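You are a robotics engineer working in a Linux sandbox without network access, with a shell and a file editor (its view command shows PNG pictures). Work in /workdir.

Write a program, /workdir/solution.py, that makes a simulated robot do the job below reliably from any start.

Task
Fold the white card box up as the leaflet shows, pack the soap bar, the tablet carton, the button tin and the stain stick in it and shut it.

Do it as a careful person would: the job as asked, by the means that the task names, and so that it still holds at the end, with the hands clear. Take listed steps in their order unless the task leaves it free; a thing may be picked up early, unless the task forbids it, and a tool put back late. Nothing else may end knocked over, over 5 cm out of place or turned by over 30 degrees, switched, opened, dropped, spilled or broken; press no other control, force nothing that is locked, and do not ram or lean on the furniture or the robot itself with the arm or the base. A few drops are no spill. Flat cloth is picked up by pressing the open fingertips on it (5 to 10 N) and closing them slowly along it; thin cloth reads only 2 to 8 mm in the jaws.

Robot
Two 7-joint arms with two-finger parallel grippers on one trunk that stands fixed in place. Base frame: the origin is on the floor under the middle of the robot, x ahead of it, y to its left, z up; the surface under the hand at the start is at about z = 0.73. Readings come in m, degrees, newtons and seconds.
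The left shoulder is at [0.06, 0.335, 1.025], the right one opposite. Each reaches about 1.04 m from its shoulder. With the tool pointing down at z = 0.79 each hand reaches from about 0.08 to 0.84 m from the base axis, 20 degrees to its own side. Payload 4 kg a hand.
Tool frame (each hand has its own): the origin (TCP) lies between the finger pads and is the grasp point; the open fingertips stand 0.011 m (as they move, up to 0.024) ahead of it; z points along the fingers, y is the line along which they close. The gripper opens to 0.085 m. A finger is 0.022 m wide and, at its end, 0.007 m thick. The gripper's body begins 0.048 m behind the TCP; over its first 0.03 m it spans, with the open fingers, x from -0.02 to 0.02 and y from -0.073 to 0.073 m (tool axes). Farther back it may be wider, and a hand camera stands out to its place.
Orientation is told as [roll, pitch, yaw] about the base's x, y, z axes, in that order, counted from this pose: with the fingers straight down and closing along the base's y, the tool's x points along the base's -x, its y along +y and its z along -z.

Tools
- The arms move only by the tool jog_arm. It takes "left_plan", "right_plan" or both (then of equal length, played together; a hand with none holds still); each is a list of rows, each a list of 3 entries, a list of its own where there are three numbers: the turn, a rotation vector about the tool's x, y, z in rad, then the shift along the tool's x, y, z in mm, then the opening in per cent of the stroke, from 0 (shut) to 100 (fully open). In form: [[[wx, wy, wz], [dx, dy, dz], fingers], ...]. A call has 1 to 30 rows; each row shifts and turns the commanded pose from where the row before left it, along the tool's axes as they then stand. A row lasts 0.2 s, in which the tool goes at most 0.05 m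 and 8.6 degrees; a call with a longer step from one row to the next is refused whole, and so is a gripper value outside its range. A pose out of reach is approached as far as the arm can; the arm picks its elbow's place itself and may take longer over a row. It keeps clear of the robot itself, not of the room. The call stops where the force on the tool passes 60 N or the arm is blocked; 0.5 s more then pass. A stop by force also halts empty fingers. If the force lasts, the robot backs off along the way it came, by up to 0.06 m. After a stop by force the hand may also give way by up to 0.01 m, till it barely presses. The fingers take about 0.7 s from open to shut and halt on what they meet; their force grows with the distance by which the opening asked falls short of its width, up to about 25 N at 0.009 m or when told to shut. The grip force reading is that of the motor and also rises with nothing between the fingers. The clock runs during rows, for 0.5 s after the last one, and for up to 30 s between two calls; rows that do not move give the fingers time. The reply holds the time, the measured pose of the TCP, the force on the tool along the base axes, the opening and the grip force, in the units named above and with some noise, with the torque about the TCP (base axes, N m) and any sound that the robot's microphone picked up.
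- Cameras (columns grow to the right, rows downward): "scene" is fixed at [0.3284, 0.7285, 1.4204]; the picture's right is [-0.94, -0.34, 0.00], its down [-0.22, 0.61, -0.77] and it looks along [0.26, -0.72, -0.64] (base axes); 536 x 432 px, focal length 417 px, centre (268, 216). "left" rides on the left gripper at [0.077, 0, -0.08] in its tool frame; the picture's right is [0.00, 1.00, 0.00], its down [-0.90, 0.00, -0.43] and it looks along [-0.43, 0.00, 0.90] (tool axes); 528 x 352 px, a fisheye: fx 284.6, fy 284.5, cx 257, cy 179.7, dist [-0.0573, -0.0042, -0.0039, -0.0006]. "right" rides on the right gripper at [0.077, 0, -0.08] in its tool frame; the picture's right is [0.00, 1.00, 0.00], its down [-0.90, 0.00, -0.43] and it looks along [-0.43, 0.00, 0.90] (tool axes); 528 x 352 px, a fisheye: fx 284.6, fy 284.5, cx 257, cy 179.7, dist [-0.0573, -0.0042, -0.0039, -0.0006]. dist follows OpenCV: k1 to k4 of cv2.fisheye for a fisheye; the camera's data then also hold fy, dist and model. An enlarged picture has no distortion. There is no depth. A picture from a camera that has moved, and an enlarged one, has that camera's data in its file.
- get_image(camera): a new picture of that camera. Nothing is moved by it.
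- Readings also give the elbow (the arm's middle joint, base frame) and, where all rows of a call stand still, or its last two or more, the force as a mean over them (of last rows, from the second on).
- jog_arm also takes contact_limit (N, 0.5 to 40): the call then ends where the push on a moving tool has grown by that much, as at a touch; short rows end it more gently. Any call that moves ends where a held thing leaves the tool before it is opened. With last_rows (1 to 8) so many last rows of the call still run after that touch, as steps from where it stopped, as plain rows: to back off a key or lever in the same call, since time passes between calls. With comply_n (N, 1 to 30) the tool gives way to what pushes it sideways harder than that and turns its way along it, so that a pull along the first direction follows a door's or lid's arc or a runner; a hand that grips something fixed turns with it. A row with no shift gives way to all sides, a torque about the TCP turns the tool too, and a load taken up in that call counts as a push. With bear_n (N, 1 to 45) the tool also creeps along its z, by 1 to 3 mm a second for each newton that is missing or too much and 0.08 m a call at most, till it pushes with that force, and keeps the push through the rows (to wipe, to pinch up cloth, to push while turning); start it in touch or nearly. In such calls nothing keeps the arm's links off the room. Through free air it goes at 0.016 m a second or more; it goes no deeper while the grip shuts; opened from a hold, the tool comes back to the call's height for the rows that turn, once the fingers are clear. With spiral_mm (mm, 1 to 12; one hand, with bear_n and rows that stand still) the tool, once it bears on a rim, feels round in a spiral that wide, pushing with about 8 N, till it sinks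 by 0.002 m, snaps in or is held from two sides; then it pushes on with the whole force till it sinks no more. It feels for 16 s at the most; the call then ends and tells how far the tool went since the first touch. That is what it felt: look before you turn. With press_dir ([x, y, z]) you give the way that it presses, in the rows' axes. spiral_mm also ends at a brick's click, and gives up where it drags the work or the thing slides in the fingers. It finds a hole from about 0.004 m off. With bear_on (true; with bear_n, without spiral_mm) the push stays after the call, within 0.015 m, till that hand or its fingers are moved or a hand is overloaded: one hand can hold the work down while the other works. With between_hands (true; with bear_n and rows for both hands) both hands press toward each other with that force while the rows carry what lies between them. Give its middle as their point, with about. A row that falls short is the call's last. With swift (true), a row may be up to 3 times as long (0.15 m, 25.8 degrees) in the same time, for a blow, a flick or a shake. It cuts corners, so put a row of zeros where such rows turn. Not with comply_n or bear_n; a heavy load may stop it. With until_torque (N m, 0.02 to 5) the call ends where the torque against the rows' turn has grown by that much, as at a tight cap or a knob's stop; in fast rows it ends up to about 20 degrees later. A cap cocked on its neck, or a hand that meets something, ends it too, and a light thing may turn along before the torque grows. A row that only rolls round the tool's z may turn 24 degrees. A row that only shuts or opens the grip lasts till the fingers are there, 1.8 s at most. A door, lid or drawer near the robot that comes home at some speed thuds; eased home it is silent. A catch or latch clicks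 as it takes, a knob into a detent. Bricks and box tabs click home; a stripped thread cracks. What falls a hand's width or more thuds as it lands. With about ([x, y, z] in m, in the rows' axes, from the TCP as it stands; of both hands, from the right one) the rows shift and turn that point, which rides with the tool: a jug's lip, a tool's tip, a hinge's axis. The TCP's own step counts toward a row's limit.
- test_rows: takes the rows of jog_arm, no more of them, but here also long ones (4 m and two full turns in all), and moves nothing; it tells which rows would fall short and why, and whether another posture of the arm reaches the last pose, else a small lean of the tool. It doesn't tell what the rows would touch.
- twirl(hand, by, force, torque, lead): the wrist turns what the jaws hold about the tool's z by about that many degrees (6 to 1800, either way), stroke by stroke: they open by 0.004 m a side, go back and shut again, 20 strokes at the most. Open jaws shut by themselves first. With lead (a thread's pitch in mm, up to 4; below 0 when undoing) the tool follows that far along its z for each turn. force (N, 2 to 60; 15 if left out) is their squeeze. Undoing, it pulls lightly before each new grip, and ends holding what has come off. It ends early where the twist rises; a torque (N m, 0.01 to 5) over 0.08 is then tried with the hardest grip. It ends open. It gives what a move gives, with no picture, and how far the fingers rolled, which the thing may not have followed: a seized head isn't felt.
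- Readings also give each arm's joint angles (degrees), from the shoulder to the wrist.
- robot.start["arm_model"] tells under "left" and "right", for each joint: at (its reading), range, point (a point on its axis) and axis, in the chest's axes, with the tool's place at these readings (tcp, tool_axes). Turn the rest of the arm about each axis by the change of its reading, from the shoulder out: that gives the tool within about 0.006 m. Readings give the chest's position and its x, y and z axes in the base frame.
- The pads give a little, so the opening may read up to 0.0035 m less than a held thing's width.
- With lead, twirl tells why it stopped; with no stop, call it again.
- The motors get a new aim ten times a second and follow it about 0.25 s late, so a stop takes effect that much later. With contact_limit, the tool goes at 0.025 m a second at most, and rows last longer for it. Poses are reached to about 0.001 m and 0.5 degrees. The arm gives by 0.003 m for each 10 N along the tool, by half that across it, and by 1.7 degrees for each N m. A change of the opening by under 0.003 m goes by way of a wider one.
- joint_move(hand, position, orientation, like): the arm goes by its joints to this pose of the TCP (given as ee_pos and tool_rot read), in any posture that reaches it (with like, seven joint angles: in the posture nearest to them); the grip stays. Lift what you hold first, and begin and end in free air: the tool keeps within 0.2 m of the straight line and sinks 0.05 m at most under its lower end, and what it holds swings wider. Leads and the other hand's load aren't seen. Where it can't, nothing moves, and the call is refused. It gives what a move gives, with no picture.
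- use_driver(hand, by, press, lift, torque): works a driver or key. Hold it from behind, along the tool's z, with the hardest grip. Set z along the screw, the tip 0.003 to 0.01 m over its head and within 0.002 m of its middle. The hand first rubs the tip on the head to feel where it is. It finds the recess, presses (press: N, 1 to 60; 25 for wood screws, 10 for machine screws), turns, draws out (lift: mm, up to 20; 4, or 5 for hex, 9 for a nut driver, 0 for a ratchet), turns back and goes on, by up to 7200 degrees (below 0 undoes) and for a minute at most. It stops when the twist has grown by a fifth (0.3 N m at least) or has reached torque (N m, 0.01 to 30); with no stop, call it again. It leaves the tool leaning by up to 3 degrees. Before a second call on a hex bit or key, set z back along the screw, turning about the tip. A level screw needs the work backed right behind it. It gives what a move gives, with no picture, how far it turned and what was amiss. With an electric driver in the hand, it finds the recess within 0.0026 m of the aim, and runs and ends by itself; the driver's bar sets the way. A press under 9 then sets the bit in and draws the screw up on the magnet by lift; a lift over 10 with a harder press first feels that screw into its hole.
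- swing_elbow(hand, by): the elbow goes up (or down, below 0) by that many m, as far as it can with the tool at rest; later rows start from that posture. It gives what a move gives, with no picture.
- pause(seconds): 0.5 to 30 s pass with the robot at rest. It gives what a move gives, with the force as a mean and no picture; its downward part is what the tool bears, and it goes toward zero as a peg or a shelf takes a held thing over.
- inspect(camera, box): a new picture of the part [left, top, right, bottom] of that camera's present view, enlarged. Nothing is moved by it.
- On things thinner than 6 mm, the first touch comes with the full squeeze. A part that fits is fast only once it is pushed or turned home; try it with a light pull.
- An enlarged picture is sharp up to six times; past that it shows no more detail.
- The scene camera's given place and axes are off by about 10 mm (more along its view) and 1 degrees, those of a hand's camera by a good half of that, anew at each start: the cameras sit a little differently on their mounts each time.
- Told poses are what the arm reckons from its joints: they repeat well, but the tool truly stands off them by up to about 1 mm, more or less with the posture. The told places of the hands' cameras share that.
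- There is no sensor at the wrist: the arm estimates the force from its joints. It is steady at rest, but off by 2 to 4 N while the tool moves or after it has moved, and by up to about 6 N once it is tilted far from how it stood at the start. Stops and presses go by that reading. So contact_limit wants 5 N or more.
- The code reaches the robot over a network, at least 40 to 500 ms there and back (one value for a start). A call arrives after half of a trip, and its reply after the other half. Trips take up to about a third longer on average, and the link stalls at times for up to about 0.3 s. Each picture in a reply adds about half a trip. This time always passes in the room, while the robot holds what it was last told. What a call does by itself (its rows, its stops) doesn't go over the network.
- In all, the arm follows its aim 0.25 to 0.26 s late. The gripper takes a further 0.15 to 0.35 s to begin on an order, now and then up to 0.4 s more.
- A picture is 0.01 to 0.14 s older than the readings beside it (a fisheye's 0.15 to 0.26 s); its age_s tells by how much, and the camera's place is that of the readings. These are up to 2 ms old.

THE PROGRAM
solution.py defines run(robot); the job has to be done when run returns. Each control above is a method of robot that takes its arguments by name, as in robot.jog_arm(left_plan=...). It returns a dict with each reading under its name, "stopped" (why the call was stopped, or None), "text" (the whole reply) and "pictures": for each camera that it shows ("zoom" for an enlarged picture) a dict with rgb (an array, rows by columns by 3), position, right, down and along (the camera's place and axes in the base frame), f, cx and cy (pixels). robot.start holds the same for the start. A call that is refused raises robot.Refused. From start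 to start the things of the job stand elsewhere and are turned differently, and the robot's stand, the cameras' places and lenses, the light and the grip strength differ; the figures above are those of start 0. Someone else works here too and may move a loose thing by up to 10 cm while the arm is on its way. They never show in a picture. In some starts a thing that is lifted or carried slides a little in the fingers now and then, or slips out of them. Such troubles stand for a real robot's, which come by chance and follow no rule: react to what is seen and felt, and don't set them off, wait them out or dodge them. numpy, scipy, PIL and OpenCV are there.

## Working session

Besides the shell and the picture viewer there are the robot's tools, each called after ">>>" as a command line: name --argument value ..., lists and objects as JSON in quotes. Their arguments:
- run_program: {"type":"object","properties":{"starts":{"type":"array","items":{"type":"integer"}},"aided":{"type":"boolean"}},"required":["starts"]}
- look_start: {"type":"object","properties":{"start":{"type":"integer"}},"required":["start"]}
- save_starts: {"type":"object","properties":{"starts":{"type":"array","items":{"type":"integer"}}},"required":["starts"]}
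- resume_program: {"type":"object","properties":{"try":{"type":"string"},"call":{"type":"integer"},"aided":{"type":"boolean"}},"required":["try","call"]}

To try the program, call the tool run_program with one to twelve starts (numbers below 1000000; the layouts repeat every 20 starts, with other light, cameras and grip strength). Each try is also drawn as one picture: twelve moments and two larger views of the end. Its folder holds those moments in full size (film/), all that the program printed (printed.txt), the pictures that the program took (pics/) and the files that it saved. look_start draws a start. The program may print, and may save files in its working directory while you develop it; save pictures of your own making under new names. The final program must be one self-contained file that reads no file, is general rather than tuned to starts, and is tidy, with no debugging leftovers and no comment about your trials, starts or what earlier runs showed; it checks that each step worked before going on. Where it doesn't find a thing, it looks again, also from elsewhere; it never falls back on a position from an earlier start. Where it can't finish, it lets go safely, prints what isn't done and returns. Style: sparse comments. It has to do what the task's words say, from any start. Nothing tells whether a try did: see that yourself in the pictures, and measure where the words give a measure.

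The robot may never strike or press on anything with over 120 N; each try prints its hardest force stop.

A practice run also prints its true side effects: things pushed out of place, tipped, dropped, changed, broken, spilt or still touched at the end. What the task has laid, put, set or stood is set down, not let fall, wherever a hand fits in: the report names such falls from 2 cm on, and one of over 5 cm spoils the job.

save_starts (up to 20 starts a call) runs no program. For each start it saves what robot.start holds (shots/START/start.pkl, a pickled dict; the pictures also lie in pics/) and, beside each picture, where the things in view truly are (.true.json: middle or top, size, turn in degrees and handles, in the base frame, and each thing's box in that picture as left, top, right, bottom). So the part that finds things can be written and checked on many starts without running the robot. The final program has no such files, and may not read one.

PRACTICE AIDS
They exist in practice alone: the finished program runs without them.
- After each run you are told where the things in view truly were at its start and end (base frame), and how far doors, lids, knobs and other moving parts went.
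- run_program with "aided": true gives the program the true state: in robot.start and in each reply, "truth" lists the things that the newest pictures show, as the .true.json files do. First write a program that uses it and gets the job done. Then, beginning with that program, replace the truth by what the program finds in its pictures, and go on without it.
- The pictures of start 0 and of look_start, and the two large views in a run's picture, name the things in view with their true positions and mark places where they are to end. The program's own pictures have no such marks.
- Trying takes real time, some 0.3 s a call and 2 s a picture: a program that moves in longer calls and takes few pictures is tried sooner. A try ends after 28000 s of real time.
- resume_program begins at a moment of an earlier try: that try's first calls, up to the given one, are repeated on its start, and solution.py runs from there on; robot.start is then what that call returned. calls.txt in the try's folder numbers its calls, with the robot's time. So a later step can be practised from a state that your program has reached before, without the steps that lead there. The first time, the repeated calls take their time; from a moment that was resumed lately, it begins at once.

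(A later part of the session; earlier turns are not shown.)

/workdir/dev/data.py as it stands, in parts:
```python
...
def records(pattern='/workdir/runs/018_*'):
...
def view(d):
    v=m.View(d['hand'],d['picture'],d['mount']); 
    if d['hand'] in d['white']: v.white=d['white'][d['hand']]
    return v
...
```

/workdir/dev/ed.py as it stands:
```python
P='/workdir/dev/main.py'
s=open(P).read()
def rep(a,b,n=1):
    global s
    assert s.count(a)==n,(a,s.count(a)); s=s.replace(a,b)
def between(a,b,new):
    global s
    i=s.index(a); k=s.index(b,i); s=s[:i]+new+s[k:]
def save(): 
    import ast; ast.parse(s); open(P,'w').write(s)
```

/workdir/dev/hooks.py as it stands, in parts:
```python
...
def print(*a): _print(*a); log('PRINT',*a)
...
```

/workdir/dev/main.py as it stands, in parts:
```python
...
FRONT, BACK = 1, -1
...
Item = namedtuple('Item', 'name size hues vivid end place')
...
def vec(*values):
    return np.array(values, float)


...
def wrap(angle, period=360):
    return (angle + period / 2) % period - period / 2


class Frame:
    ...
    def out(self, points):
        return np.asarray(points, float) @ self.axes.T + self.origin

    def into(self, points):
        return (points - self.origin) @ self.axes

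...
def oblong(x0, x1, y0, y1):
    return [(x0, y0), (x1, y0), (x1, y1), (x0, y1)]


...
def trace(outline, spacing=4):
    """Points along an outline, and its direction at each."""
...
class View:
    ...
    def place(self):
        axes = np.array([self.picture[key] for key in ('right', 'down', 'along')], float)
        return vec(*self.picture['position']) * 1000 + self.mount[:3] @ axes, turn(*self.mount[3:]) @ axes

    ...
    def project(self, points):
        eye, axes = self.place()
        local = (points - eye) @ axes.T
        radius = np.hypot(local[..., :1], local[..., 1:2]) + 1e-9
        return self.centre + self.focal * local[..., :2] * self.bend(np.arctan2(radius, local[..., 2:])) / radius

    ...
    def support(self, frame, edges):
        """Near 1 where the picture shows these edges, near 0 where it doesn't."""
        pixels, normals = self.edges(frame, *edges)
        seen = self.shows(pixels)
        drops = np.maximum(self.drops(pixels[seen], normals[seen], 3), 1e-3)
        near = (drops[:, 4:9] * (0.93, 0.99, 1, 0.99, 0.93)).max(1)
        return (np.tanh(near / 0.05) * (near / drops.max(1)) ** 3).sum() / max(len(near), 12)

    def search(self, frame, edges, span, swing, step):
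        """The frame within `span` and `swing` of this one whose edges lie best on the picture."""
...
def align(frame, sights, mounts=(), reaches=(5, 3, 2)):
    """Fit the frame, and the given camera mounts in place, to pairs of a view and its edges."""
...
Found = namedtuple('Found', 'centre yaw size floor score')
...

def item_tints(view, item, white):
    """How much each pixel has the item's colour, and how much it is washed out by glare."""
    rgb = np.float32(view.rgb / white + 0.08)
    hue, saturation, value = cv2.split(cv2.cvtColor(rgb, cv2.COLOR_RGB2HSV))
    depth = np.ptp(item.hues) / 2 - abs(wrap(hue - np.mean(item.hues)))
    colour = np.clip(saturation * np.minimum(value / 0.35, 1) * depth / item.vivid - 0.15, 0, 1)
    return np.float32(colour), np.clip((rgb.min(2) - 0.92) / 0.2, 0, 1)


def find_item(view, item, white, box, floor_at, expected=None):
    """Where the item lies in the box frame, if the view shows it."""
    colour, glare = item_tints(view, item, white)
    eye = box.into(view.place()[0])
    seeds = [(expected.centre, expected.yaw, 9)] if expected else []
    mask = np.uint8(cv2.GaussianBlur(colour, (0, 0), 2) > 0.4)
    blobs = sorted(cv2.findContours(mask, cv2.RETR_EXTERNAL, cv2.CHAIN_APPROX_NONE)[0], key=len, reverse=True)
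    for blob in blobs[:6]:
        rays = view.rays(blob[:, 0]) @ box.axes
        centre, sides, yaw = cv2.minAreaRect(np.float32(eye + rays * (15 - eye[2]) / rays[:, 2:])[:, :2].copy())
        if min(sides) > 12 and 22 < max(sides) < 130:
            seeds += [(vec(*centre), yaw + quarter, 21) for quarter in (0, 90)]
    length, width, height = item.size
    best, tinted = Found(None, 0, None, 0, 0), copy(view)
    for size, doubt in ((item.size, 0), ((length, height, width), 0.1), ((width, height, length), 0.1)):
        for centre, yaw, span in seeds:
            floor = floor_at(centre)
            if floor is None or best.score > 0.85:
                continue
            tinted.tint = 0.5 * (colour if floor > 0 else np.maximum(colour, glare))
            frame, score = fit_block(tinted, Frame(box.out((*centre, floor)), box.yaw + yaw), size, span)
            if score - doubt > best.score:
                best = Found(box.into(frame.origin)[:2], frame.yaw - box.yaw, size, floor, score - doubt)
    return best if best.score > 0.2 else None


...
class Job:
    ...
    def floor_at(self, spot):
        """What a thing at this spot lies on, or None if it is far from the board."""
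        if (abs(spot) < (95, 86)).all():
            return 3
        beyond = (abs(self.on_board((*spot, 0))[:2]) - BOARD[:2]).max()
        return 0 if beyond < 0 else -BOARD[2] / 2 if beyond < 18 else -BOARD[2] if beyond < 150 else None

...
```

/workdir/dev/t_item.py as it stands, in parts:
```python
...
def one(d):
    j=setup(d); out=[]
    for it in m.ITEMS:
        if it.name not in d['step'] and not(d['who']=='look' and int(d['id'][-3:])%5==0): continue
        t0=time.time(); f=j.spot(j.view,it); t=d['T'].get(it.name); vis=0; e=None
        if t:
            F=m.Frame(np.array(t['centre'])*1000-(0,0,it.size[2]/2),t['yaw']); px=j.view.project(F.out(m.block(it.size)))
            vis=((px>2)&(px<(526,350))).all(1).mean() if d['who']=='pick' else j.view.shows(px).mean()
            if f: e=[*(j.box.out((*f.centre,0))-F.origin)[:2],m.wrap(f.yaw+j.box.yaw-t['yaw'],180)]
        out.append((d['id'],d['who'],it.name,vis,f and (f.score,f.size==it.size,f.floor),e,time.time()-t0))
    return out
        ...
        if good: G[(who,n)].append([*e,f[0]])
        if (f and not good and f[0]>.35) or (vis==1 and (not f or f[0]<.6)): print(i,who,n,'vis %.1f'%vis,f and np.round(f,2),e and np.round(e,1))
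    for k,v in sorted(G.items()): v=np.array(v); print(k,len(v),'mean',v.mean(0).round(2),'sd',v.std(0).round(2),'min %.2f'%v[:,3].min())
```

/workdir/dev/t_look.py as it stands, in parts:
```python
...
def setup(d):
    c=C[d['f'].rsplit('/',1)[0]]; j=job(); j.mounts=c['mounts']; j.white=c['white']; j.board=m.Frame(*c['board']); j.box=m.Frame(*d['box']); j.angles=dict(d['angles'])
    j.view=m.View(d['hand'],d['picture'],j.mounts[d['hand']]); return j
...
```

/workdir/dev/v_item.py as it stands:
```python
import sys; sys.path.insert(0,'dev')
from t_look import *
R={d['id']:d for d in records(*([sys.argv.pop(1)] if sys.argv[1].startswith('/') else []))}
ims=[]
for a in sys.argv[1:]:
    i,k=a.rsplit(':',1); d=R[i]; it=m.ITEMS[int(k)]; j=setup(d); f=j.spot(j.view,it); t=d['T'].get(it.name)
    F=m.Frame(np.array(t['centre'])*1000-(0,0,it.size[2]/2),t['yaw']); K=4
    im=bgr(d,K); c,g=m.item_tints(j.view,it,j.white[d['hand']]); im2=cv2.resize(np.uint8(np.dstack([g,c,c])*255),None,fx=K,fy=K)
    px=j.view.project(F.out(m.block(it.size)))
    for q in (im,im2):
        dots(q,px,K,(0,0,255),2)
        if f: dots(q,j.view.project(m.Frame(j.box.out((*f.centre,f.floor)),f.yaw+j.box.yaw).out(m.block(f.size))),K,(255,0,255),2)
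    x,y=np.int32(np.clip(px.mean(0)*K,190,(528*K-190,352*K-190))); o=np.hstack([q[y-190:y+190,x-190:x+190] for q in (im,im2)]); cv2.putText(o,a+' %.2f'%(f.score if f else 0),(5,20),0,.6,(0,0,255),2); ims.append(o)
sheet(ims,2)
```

View /workdir/v/a.png

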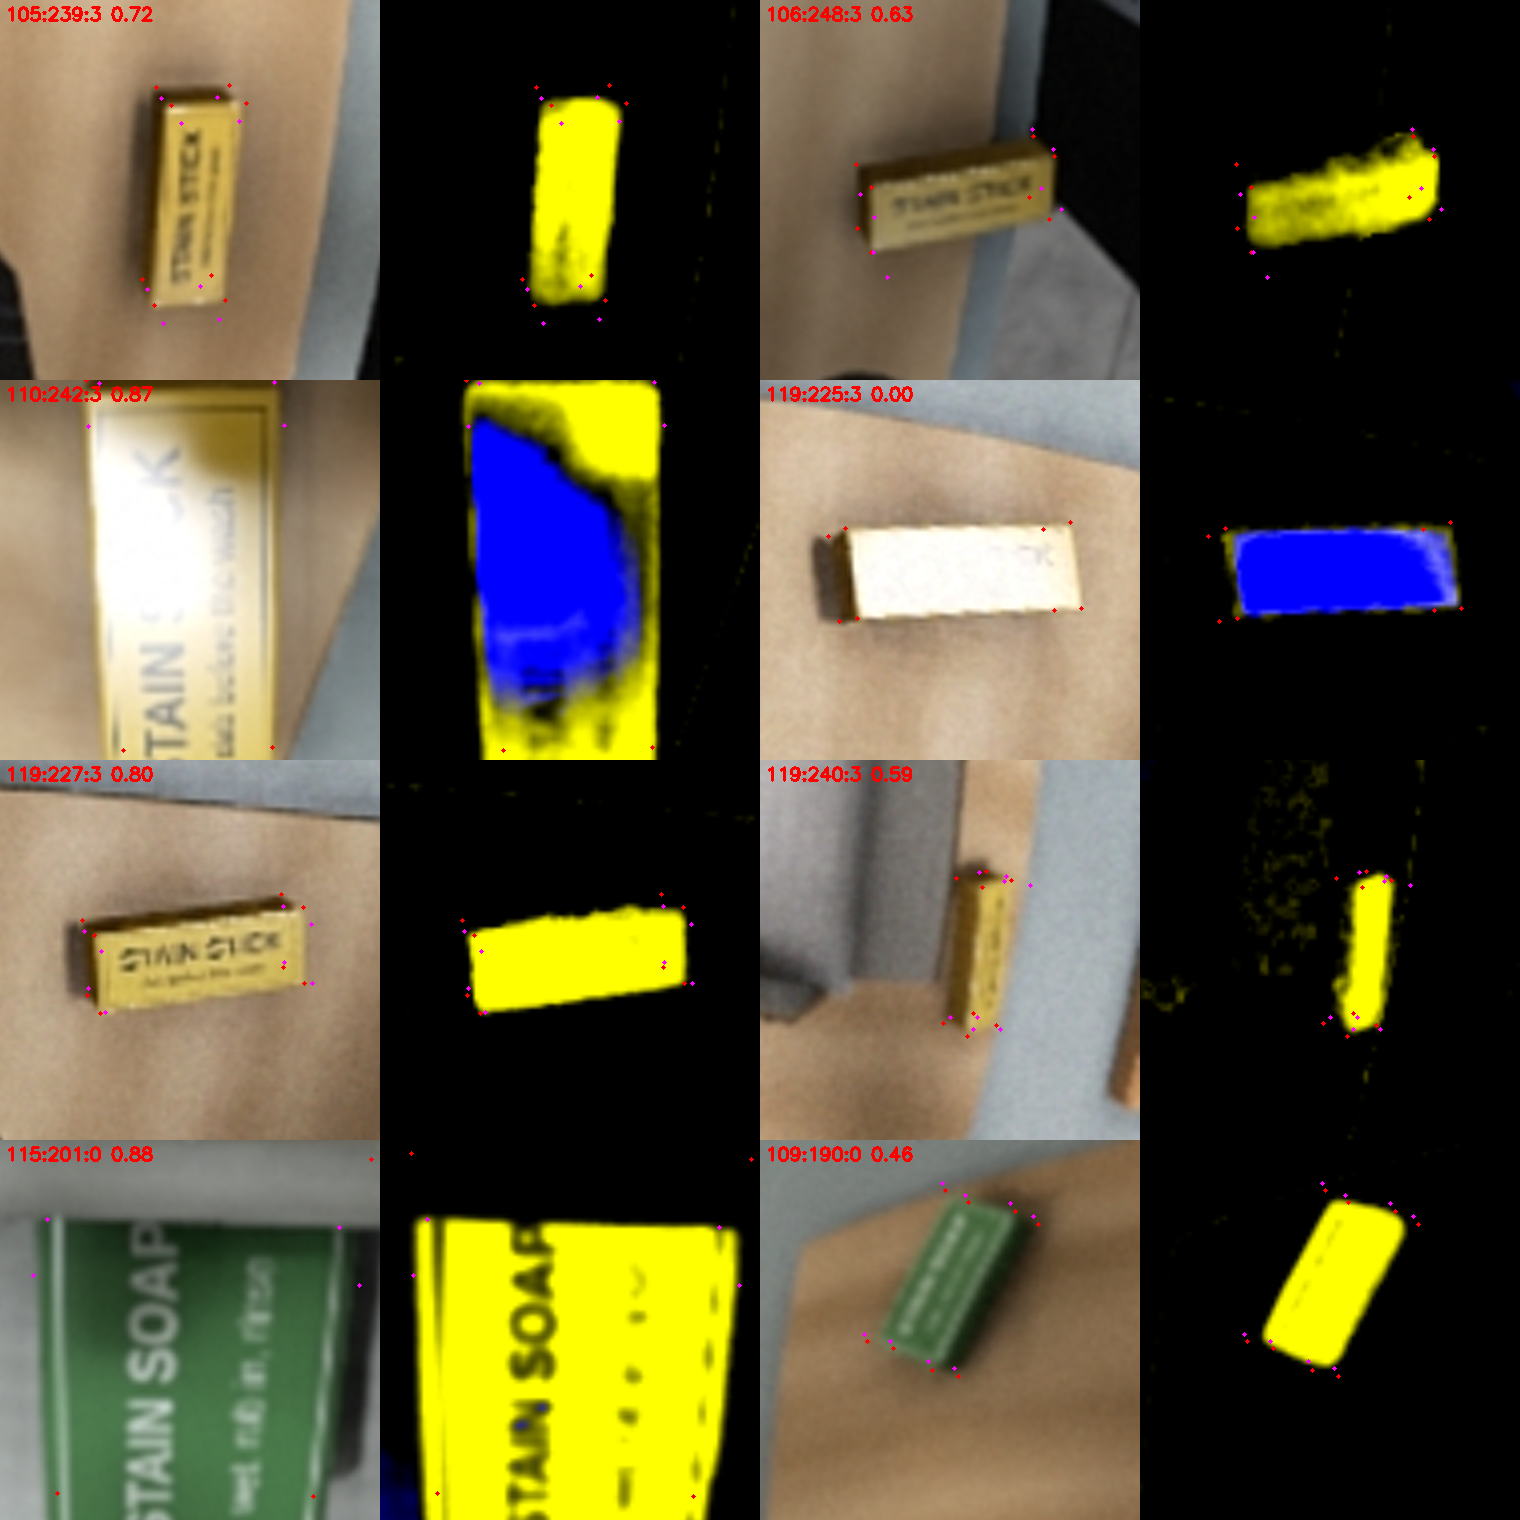

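```bash
cd /workdir && cat > /tmp/e1.py <<'E'
import sys; sys.path.insert(0,'/workdir/dev')
from ed import *
between("Item = namedtuple(","class Hitch",'''Item = namedtuple('Item', 'name size bevel hues vivid end place')
ITEMS = [
    Item('soap bar', (68, 44, 20), 3.5, (60, 175), 9, FRONT, (35, 29)),
    Item('tablet carton', (70, 46, 20), 0.5, (197, 260), 6, FRONT, (-35, 28)),
    Item('button tin', (56, 40, 18), 1.5, (-22, 24), 7, BACK, (-35, -45)),
    Item('stain stick', (72, 26, 20), 1, (37, 75), 3, BACK, (24, -47)),
]


''')
between("Found = namedtuple(","def item_tints",'''Found = namedtuple('Found', 'centre yaw floor score')


def block(item):
    """The corners of the item's bevelled block, which lies on the origin."""
    signs = vec(*[(x, y, z) for x, y in oblong(-1, 1, -1, 1) for z in (-1, 1)])
    halves = vec(*item.size) / 2 - item.bevel * (1 - np.eye(3))
    return (signs * halves[:, None]).reshape(-1, 3) + (0, 0, item.size[2] / 2)


def fit_block(view, frame, item, span):
    """Fit the outline of an item that lies about at the frame. Gives its frame and its support."""
    def outline():
        eye = frame.into(view.place()[0])
        rays = block(item) - eye
        return trace(cv2.convexHull(np.float32(eye - rays * eye[2] / rays[:, 2:])[:, :2].copy())[:, 0], 3)

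    frame = view.search(frame, outline(), span, 15, 3)
    for reaches in ((4,), (3, 2)):
        frame = align(frame, [(view, outline())], reaches=reaches)
    return frame, view.support(frame, outline())


''')
between("    length, width, height = item.size\n","\n\n# ---------------------------------------------------------------- moving",'''    best, tinted = Found(None, 0, 0, 0), copy(view)
    for centre, yaw, span in seeds:
        floor = floor_at(centre)
        if floor is not None and best.score < 0.85:
            tinted.tint = 0.5 * (colour if floor > 0 else np.maximum(colour, glare))
            frame, score = fit_block(tinted, Frame(box.out((*centre, floor)), box.yaw + yaw), item, span)
            if score > best.score:
                best = Found(box.into(frame.origin)[:2], frame.yaw - box.yaw, floor, score)
    return best if best.score > 0.2 else None
''')
save()
E
python3 /tmp/e1.py && sed -i 's/m.block(it.size)/m.block(it)/; s/f.size==it.size/1/' dev/t_item.py && sed -i 's/m.block(it.size)/m.block(it)/; s/m.block(f.size)/m.block(it)/' dev/v_item.py && sed -i 's/if (f and not good and f\[0\]>.35) or (vis==1 and (not f or f\[0\]<.6))/if (f and not good and f[0]>.25 and not(e and np.hypot(*e[:2])<17 and abs(e[2])<15 and who!="pick")) or (vis==1 and (not f or f[0]<.55))/' dev/t_item.py && OMP_NUM_THREADS=1 python3 dev/t_item.py 2>&1 | tail -70
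cat > /tmp/c.py <<'E'
import sys; sys.path.insert(0,'dev')
from t_look import *
R={d['id']:d for d in records()}
for i in ('105:239','106:248','119:227','119:240','110:254'):
    d=R[i]; j=setup(d); it=m.ITEMS[3]; t=d['T'][it.name]; F=m.Frame(np.array(t['centre'])*1000-(0,0,10),t['yaw']); eye=F.into(j.view.place()[0]); sx,sy=np.sign(eye[:2])
    hsv=cv2.cvtColor(np.float32(j.view.rgb/j.white[d['hand']]+.08),cv2.COLOR_RGB2HSV); o=[]
    for n,p in (('top',(33,10,20)),('end',(36*sx,0,9)),('side',(0,13*sy,9)),('sh1',(41*sx,0,0)),('sh2',(0,17*sy,0)),('wood',(0,40*sy,0))):
        x,y=np.int32(j.view.project(F.out(p))+.5); o.append(n+str(hsv[y,x].round(2).tolist()).replace('000000','')[:60] if 0 else '%s %.0f/%.2f/%.2f'%(n,*hsv[y,x]))
    print(i,eye.round(),*o,sep=' | ')
E
python3 /tmp/c.py
```

```text
200 time 0.09 max 0.22
102:200 look button tin vis 1.0 None None
102:235 pick stain stick vis 1.0 [0.47 1.   0.  ] [-10.7  -0.5   0.6]
105:252 look stain stick vis 1.0 [0.27 1.   0.  ] [ 0.5 -1.1 -3.3]
105:270 look stain stick vis 1.0 [0.24 1.   0.  ] [-3.8 -1.3  7.3]
106:225 seek button tin vis 1.0 [0.5 1.  0. ] [  3.2   3.5 -18.5]
106:261 look stain stick vis 1.0 [0.52 1.   0.  ] [-2.5 -1.6 13.6]
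110:259 pick stain stick vis 1.0 [0.87 1.   0.  ] [-6.  -0.7 -1.2]
113:215 look stain stick vis 0.0 [0.27 1.   0.  ] [ 3.5 20.6  6.6]
115:201 pick soap bar vis 1.0 [0.89 1.   3.  ] [  0.1 -16.1  -0.4]
115:208 pick soap bar vis 1.0 [0.89 1.   3.  ] [  0.1 -16.8  -0.1]
118:234 pick stain stick vis 1.0 [0.56 1.   0.  ] [0.2 5.2 1.8]
119:205 look button tin vis 0.9 [0.37 1.   0.  ] [11.6  3.1 89.9]
119:225 seek stain stick vis 1.0 None None
119:243 seek stain stick vis 1.0 None None
('look', 'button tin') 31 mean [-0.02 -0.26  0.13  0.94] sd [1.17 0.76 0.87 0.05] min 0.67
('look', 'soap bar') 34 mean [ 0.16  0.24 -0.22  0.96] sd [1.23 0.8  1.01 0.05] min 0.78
('look', 'stain stick') 13 mean [0.41 0.65 0.95 0.7 ] sd [0.98 1.36 2.02 0.15] min 0.27
('look', 'tablet carton') 27 mean [0.2  0.46 0.56 0.8 ] sd [1.07 0.79 0.87 0.08] min 0.68
('pick', 'button tin') 10 mean [-0.64  1.18  0.3   0.92] sd [0.92 1.26 0.66 0.04] min 0.85
('pick', 'soap bar') 14 mean [-0.4  -0.4  -0.09  0.95] sd [0.85 1.02 0.33 0.03] min 0.90
('pick', 'stain stick') 6 mean [-1.61  0.79  0.04  0.86] sd [1.74 1.64 0.64 0.1 ] min 0.64
('pick', 'tablet carton') 11 mean [-0.65 -0.65  0.03  0.96] sd [1.15 0.77 0.35 0.03] min 0.88
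('seek', 'button tin') 11 mean [-0.11  0.56 -1.28  0.82] sd [1.34 0.87 2.23 0.1 ] min 0.66
('seek', 'soap bar') 9 mean [-0.01 -1.14 -0.65  0.94] sd [1.28 1.08 0.4  0.03] min 0.89
('seek', 'stain stick') 21 mean [-0.38 -0.25 -0.03  0.87] sd [1.73 2.34 1.26 0.13] min 0.61
('seek', 'tablet carton') 2 mean [-0.27 -0.37  0.26  0.98] sd [0.53 0.68 0.13 0.01] min 0.97
105:239 | [145. 106. 358.] | top 46/0.46/1.09 | end 38/0.70/0.43 | side 41/0.68/0.53 | sh1 31/0.31/0.76 | sh2 32/0.40/0.43 | wood 34/0.29/0.92
106:248 | [-136.  185.  367.] | top 44/0.55/0.80 | end 37/0.68/0.41 | side 39/0.69/0.40 | sh1 32/0.32/0.62 | sh2 30/0.35/0.51 | wood 32/0.33/0.74
119:227 | [-104.  108.  359.] | top 47/0.37/1.07 | end 39/0.68/0.48 | side 38/0.61/0.38 | sh1 32/0.30/0.48 | sh2 32/0.27/0.74 | wood 34/0.22/0.93
119:240 | [-168. -419.  376.] | top 44/0.36/0.95 | end 41/0.62/0.56 | side 38/0.67/0.52 | sh1 32/0.35/0.55 | sh2 33/0.30/0.54 | wood 35/0.06/0.61
110:254 | [103. 389. 391.] | top 43/0.58/0.72 | end 38/0.53/0.48 | side 40/0.68/0.51 | sh1 34/0.38/0.58 | sh2 35/0.44/0.53 | wood 33/0.36/0.77
```

```bash
cd /workdir && cat > /tmp/e1.py <<'E'
import sys; sys.path.insert(0,'/workdir/dev')
from ed import *
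rep("abs(wrap(hue - np.mean(item.hues)))","abs(wrap(hue - np.mean(item.hues))) + 30 * np.maximum(0, saturation - 0.45)")
save()
E
python3 /tmp/e1.py; OMP_NUM_THREADS=1 python3 dev/t_item.py 2>&1 | tail -70;  python3 dev/v_item.py 102:235:3 102:200:2 110:259:3 106:225:2 118:234:3 105:252:3
```

```text
200 time 0.09 max 0.23
102:200 look button tin vis 1.0 None None
102:235 pick stain stick vis 1.0 [0.48 1.   0.  ] [-10.2  -0.5   0.3]
102:246 pick stain stick vis 1.0 [0.53 1.   0.  ] [-3.5  0.5  0.1]
105:252 look stain stick vis 1.0 [0.32 1.   0.  ] [ 4.8 -2.3 -9.9]
105:270 look stain stick vis 1.0 [0.31 1.   0.  ] [ 1.5 -1.  -0.4]
106:225 seek button tin vis 1.0 [0.5 1.  0. ] [  3.2   3.5 -18.6]
113:215 look stain stick vis 0.0 [0.34 1.   0.  ] [ 3.1 23.8  5.9]
115:201 pick soap bar vis 1.0 [0.89 1.   3.  ] [  0.1 -16.1  -0.4]
115:208 pick soap bar vis 1.0 [0.89 1.   3.  ] [  0.1 -16.8  -0.1]
119:205 look button tin vis 0.9 [0.36 1.   0.  ] [11.9  2.9 89.2]
119:225 seek stain stick vis 1.0 None None
119:243 seek stain stick vis 1.0 None None
('look', 'button tin') 32 mean [-0.14 -0.3   0.21  0.94] sd [1.33 0.79 0.96 0.05] min 0.67
('look', 'soap bar') 34 mean [ 0.16  0.24 -0.22  0.96] sd [1.23 0.8  1.01 0.05] min 0.78
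('look', 'stain stick') 27 mean [ 0.12 -1.07  0.5   0.85] sd [1.47 2.01 1.71 0.16] min 0.31
('look', 'tablet carton') 27 mean [0.2  0.46 0.56 0.8 ] sd [1.07 0.79 0.87 0.08] min 0.68
('pick', 'button tin') 10 mean [-0.62  1.17  0.25  0.92] sd [0.9  1.25 0.64 0.04] min 0.85
('pick', 'soap bar') 14 mean [-0.4  -0.4  -0.09  0.95] sd [0.85 1.02 0.33 0.03] min 0.90
('pick', 'stain stick') 8 mean [-1.04  0.49  0.1   0.79] sd [1.34 0.67 0.79 0.15] min 0.53
('pick', 'tablet carton') 11 mean [-0.65 -0.65  0.03  0.96] sd [1.15 0.77 0.35 0.03] min 0.88
('seek', 'button tin') 11 mean [-0.12  0.59 -1.1   0.83] sd [1.32 0.88 2.03 0.1 ] min 0.67
('seek', 'soap bar') 9 mean [-0.01 -1.14 -0.65  0.94] sd [1.28 1.08 0.4  0.03] min 0.89
('seek', 'stain stick') 25 mean [-0.29 -0.1  -0.24  0.93] sd [1.37 1.36 1.06 0.09] min 0.62
('seek', 'tablet carton') 2 mean [-0.27 -0.37  0.26  0.98] sd [0.53 0.68 0.13 0.01] min 0.97
```

View /workdir/v/a.png

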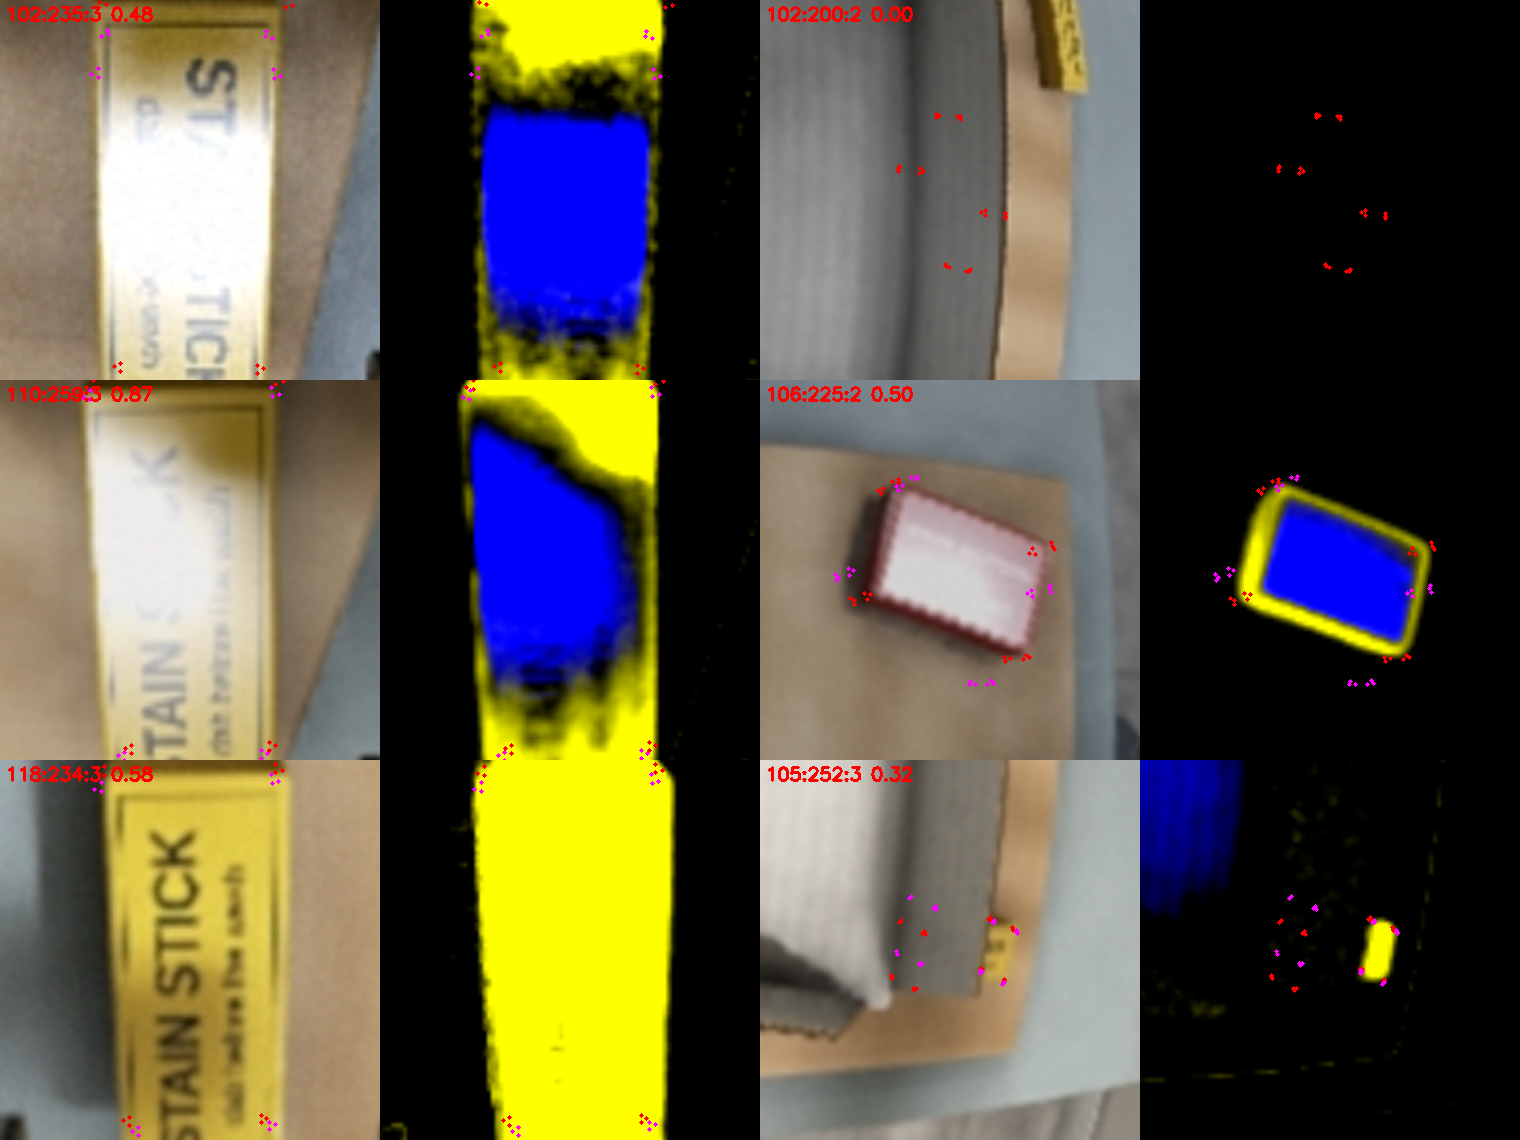

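```bash
cd /workdir && cat > /tmp/e1.py <<'E'
import sys; sys.path.insert(0,'/workdir/dev')
from ed import *
rep('''    frame = view.search(frame, outline(), span, 15, 3)
    for reaches in ((4,), (3, 2)):
        frame = align(frame, [(view, outline())], reaches=reaches)
''','''    for span, reaches in ((span, (4,)), (3, (4, 3, 2))):
        frame = align(view.search(frame, outline(), span, 15, 3), [(view, outline())], reaches=reaches)
''')
between("def item_tints(","def find_item",'''def item_tints(view, item, white):
    """How much each pixel has the item's colour, and how much it has that colour or is washed out by glare."""
    rgb = np.float32(view.rgb / white + 0.08)
    hue, saturation, value = cv2.split(cv2.cvtColor(rgb, cv2.COLOR_RGB2HSV))
    depth = np.ptp(item.hues) / 2 - abs(wrap(hue - np.mean(item.hues))) + 30 * np.maximum(0, saturation - 0.45)
    colour = np.clip(saturation * np.minimum(value / 0.35, 1) * depth / item.vivid - 0.15, 0, 1)
    glare = np.clip((rgb.min(2) - 0.92) / 0.2, 0, 1)
    return [cv2.morphologyEx(np.float32(tint), cv2.MORPH_CLOSE, np.ones((7, 7)))
            for tint in (colour, np.maximum(colour, glare))]


''')
rep("colour, glare = item_tints(view, item, white)","colour, glared = item_tints(view, item, white)")
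rep("else np.maximum(colour, glare))","else glared)")
save()
E
python3 /tmp/e1.py; OMP_NUM_THREADS=1 python3 dev/t_item.py 2>&1 | tail -70; grep -h -A12 "STEP folding the near" runs/018_start100/log.txt runs/018_start101/log.txt | cut -c1-210
```

```text
200 time 0.11 max 0.28
102:200 look button tin vis 1.0 None None
105:252 look stain stick vis 1.0 [0.34 1.   0.  ] [ 4.  -2.  -7.7]
105:270 look stain stick vis 1.0 [0.33 1.   0.  ] [ 23.6 -45.1 -82.6]
109:190 look stain stick vis 0.1 [0.41 1.   0.  ] [-21.9 -26.   74.7]
115:201 pick soap bar vis 1.0 [0.91 1.   3.  ] [  0.1 -16.1  -0.4]
115:208 pick soap bar vis 1.0 [0.88 1.   3.  ] [  0.1 -16.8  -0. ]
119:205 look button tin vis 0.9 [0.37 1.   0.  ] [ 11.2   2.9 -89.4]
119:225 seek stain stick vis 1.0 None None
119:243 seek stain stick vis 1.0 None None
('look', 'button tin') 32 mean [-0.15 -0.3   0.18  0.94] sd [1.33 0.78 0.87 0.05] min 0.67
('look', 'soap bar') 34 mean [0.22 0.22 0.18 0.96] sd [1.26 0.85 1.04 0.07] min 0.69
('look', 'stain stick') 25 mean [-0.06 -0.95  0.48  0.88] sd [1.43 1.95 2.05 0.12] min 0.62
('look', 'tablet carton') 27 mean [0.2  0.45 0.61 0.8 ] sd [1.07 0.79 0.88 0.09] min 0.66
('pick', 'button tin') 10 mean [-0.61  1.15  0.26  0.92] sd [0.89 1.23 0.66 0.04] min 0.86
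('pick', 'soap bar') 14 mean [-0.39 -0.39 -0.09  0.95] sd [0.84 1.01 0.33 0.03] min 0.90
('pick', 'stain stick') 9 mean [-0.62  0.56  0.26  0.82] sd [0.92 0.63 0.84 0.12] min 0.56
('pick', 'tablet carton') 11 mean [-0.63 -0.64  0.02  0.97] sd [1.12 0.77 0.35 0.02] min 0.91
('seek', 'button tin') 12 mean [-0.18  0.47 -0.97  0.84] sd [1.28 0.9  1.34 0.1 ] min 0.67
('seek', 'soap bar') 9 mean [-0.01 -1.14 -0.66  0.94] sd [1.29 1.07 0.4  0.03] min 0.89
('seek', 'stain stick') 25 mean [-0.31 -0.11 -0.24  0.93] sd [1.41 1.35 0.94 0.09] min 0.63
('seek', 'tablet carton') 2 mean [-0.27 -0.37  0.26  0.98] sd [0.53 0.68 0.13 0.01] min 0.97
STEP folding the near side up #20
     ns 44 (0.82) true 0
  CHEAT angle
     #21 expose l[0.7 47.7 3.3] e[0.6 -0.2 6.3] F[-3.9 3.3 13.5] w0.0 
     #22 expose l[-36.4 48.1 9.7] e[-0.1 0.2 -0.3] F[-0.5 1.7 -0.6] w0.0 
     #23 photograph l[-53.7 -24.7 213.1] e[-0.1 0.5 0.9] F[-0.9 1.1 -0.8] w0.0 
  #24 t=50 look sup 0.95 moved [-21.2 -0.4 1.8] err [-0.7 -0.3 0.1 -0.3] 
     #25 expose l[-0.2 47.7 3.5] e[-0.3 -0.1 6.4] F[-4.4 3.5 14.2] w0.0 
     #26 expose l[-7.4 47.9 10.0] e[-0.1 -0.0 0.0] F[0.7 0.4 1.7] w0.0 
     #27 photograph l[-54.1 -24.4 212.6] e[-0.5 0.7 0.4] F[0.3 2.3 0.6] w0.0 
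  #28 t=56 look sup 0.95 moved [-3.6 -0.2 0.4] err [-0.3 -1.5 0.1 -0.2] 
     #29 travel l[-0.8 140.3 140.0] e[-0.9 0.4 -0.1] F[-0.2 0.9 2.4] w0.0 
     #30 fold_side r[-170.6 -34.6 73.8] e[-1.5 0.1 1.1] F[-3.7 -1.4 -1.6] w0.0 l[-0.3 47.9 9.8] e[-0.3 -0.1 -0.2] F[0.0 1.3 2.0] w0.0 
--
STEP folding the near side up #20
     ns 45 (0.81) true 0
  CHEAT angle
     #21 expose l[0.4 47.7 3.0] e[0.4 -0.2 6.0] F[-3.5 2.5 11.1] w0.0 
     #22 expose l[-35.8 47.9 9.5] e[0.5 -0.1 -0.5] F[-0.1 0.4 -2.4] w0.0 
     #23 photograph l[-53.2 -25.0 212.4] e[0.6 -0.1 0.2] F[-1.1 0.3 -2.3] w0.0 
  #24 t=49 look sup 0.94 moved [-20.3 0.5 1.9] err [0.5 1.0 0.5 -0.6] 
     #25 expose l[0.2 47.8 3.2] e[0.2 -0.2 6.2] F[-3.3 0.8 9.6] w0.0 
     #26 expose l[-8.5 48.8 9.1] e[0.3 0.8 -0.9] F[-0.6 1.0 -1.6] w0.0 
     #27 photograph l[-53.8 -25.3 212.2] e[-0.1 -0.2 -0.0] F[-3.3 -0.3 -1.4] w0.0 
  #28 t=55 look sup 0.94 moved [-3.5 0.3 0.3] err [0.0 1.2 0.5 -0.4] 
     #29 travel l[0.0 138.6 140.7] e[0.1 -1.4 0.7] F[-0.4 -1.3 -1.4] w0.0 
     #30 fold_side r[-169.9 -35.0 73.5] e[-0.5 -0.3 0.8] F[0.8 0.1 -0.8] w0.0 l[0.1 48.4 10.0] e[0.1 0.3 0.0] F[-2.2 -0.2 -0.7] w0.0 
```

```bash
cd /workdir && grep -h "fold_side\|STEP\|look" runs/018_start100/log.txt | cut -c1-200 | head -40; echo; for s in 101 102 105 106 109 110 113 115 116 118 119; do grep -h "fold_side" runs/018_start$s/log.txt | sed -n '3,4p' | cut -c1-100 | tr '\n' ' '; echo; done
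```

```text
STEP finding the blank #0
STEP folding the near side up #20
  #24 t=50 look sup 0.95 moved [-21.2 -0.4 1.8] err [-0.7 -0.3 0.1 -0.3] 
  #28 t=56 look sup 0.95 moved [-3.6 -0.2 0.4] err [-0.3 -1.5 0.1 -0.2] 
     #30 fold_side r[-170.6 -34.6 73.8] e[-1.5 0.1 1.1] F[-3.7 -1.4 -1.6] w0.0 l[-0.3 47.9 9.8] e[-0.3 -0.1 -0.2] F[0.0 1.3 2.0] w0.0 
     #31 fold_side l[0.4 48.1 2.8] e[0.3 0.2 18.8] F[-10.4 7.1 33.7] w0.0 
     #32 fold_side r[-168.3 -34.8 -6.6] e[-0.1 -0.1 1.7] F[-2.4 0.0 -1.9] w0.0 
     #33 fold_side r[-148.3 -34.9 24.0] e[-1.1 -0.3 1.0] F[-2.6 -0.4 -2.1] w0.0 
     #34 fold_side r[-71.1 -34.6 9.6] e[-0.8 0.1 1.0] F[-1.2 0.9 -1.1] w0.0 
     #36 fold_side r[-122.3 -34.9 94.5] e[-1.0 -0.2 1.3] F[-2.8 -0.6 -3.5] w0.0 
  #39 t=84 look sup 0.95 moved [2.0 -1.0 0.3] err [-0.2 -1.4 0.1 -0.2] 
  #43 t=90 look sup 0.95 moved [-2.2 0.1 0.2] err [-0.4 -1.4 0.1 -0.2] 
     #45 fold_side r[-169.8 -34.8 73.1] e[-0.6 -0.2 0.4] F[-2.2 -0.3 -1.4] w0.0 l[-0.1 48.1 9.9] e[-0.2 0.1 -0.1] F[0.4 0.7 1.2] w0.0 
     #46 fold_side l[-0.0 48.0 2.8] e[-0.2 0.2 18.7] F[-10.5 6.3 36.0] w0.0 
     #47 fold_side r[-169.0 -35.6 -7.2] e[-0.8 -0.9 1.1] F[-2.0 -0.3 -0.9] w0.0 
     #48 fold_side r[-148.3 -34.8 24.5] e[-1.0 -0.1 1.5] F[-2.5 -0.3 -3.3] w0.0 
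     #49 fold_side r[-70.9 -35.2 8.8] e[-0.5 -0.5 0.2] F[-2.8 -0.6 -1.3] w0.0 
     #51 fold_side r[-122.3 -35.5 94.0] e[-0.9 -0.9 0.8] F[-2.5 -0.4 -2.6] w0.0 
  #54 t=117 look sup 0.95 moved [2.1 -0.3 0.3] err [-0.3 -0.5 0.1 -0.3] 
  #58 t=123 look sup 0.95 moved [-2.3 0.6 0.3] err [-0.7 -1.1 0.1 -0.1] 
     #60 fold_side r[-169.1 -34.6 73.3] e[0.1 0.1 0.6] F[-2.0 0.3 -1.6] w0.0 l[0.0 48.1 10.2] e[-0.1 0.2 0.2] F[0.4 0.0 -0.2] w0.0 
     #61 fold_side l[0.1 47.5 3.0] e[0.0 -0.3 18.9] F[-9.7 4.7 35.9] w0.0 
     #62 fold_side r[-169.0 -35.3 -7.8] e[-0.7 -0.6 0.5] F[-2.2 -2.0 -1.8] w0.0 
     #63 fold_side r[-147.8 -34.8 23.8] e[-0.5 -0.1 0.8] F[-2.7 -0.6 -3.6] w0.0 
     #64 fold_side r[-71.1 -34.8 9.6] e[-0.7 -0.1 1.0] F[-2.3 -0.1 -0.2] w0.0 
     #66 fold_side r[-122.0 -34.9 94.1] e[-0.6 -0.2 0.9] F[-1.8 -1.3 -1.1] w0.0 
  #69 t=150 look sup 0.95 moved [2.0 -0.2 0.3] err [-0.7 -0.2 0.1 -0.0] 

     #32 fold_side r[-168.7 -34.5 -7.7] e[-0.3 0.2 0.6] F[0.6 -1.8 2.5] w0.0       #33 fold_side r[-147.3 -34.8 23.7] e[0.2 -0.2 0.7] F[0.0 -1.7 -1.1] w0.0  
     #32 fold_side r[-170.0 -34.4 -5.9] e[-1.8 0.3 2.4] F[1.4 -1.1 0.6] w0.0       #33 fold_side r[-152.7 -35.5 23.4] e[-5.1 -0.8 0.5] F[-3.2 -2.7 -1.7] w0.0 ns=31 
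     #35 fold_side r[-168.7 -33.3 -7.2] e[-0.4 1.5 1.1] F[0.0 0.3 2.1] w0.0       #36 fold_side r[-150.1 -34.3 22.2] e[-2.6 0.6 -0.8] F[-3.5 -0.4 -2.1] w0.0 ns=33 
     #33 fold_side r[-167.1 -35.5 -7.8] e[1.2 -0.6 0.5] F[0.2 -0.3 -0.5] w0.0       #34 fold_side r[-150.0 -35.4 21.0] e[-2.5 -0.5 -1.9] F[-5.6 -1.2 -2.8] w0.0 ns=32 
     #31 fold_side r[-168.7 -34.7 -7.7] e[-0.4 0.1 0.6] F[-2.0 -1.5 0.7] w0.0       #32 fold_side r[-150.8 -35.6 21.5] e[-3.2 -0.8 -1.4] F[-4.8 -0.9 -3.9] w0.0 ns=31 
     #36 fold_side r[-168.4 -34.1 -7.5] e[-0.3 0.7 0.8] F[1.4 0.1 0.3] w0.0       #37 fold_side r[-150.0 -35.3 21.6] e[-2.6 -0.5 -1.4] F[-3.7 -0.7 -2.4] w0.0 ns=34 
     #31 fold_side r[-166.8 -34.8 -9.8] e[1.4 0.0 -1.5] F[-1.0 1.2 -1.4] w0.0       #32 fold_side r[-150.6 -36.2 18.7] e[-3.1 -1.4 -4.2] F[-8.0 -0.3 -3.3] w0.0 ns=28 
     #36 fold_side r[-169.4 -34.3 -6.7] e[-1.1 0.4 1.6] F[0.4 0.5 1.1] w0.0       #37 fold_side r[-151.4 -35.2 22.5] e[-3.8 -0.5 -0.4] F[-4.7 -1.1 -3.2] w0.0 ns=33 
     #32 fold_side r[-168.3 -34.4 -5.8] e[-0.2 0.3 2.5] F[0.7 -1.2 2.6] w0.0       #33 fold_side r[-150.8 -35.9 23.2] e[-3.4 -1.2 0.2] F[-4.0 -4.3 -3.1] w0.0 ns=30 
     #28 fold_side r[-168.2 -35.2 -8.5] e[0.1 -0.4 -0.3] F[-0.4 2.3 0.8] w0.0       #29 fold_side r[-149.7 -35.9 21.6] e[-2.1 -1.1 -1.3] F[-4.3 0.1 -2.2] w0.0 ns=33 
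     #29 fold_side r[-168.0 -35.2 -9.3] e[0.2 -0.3 -1.0] F[-0.1 0.2 1.5] w0.0       #30 fold_side r[-150.0 -35.9 20.1] e[-2.5 -1.0 -2.8] F[-5.1 0.9 -1.3] w0.0 ns=33 
```

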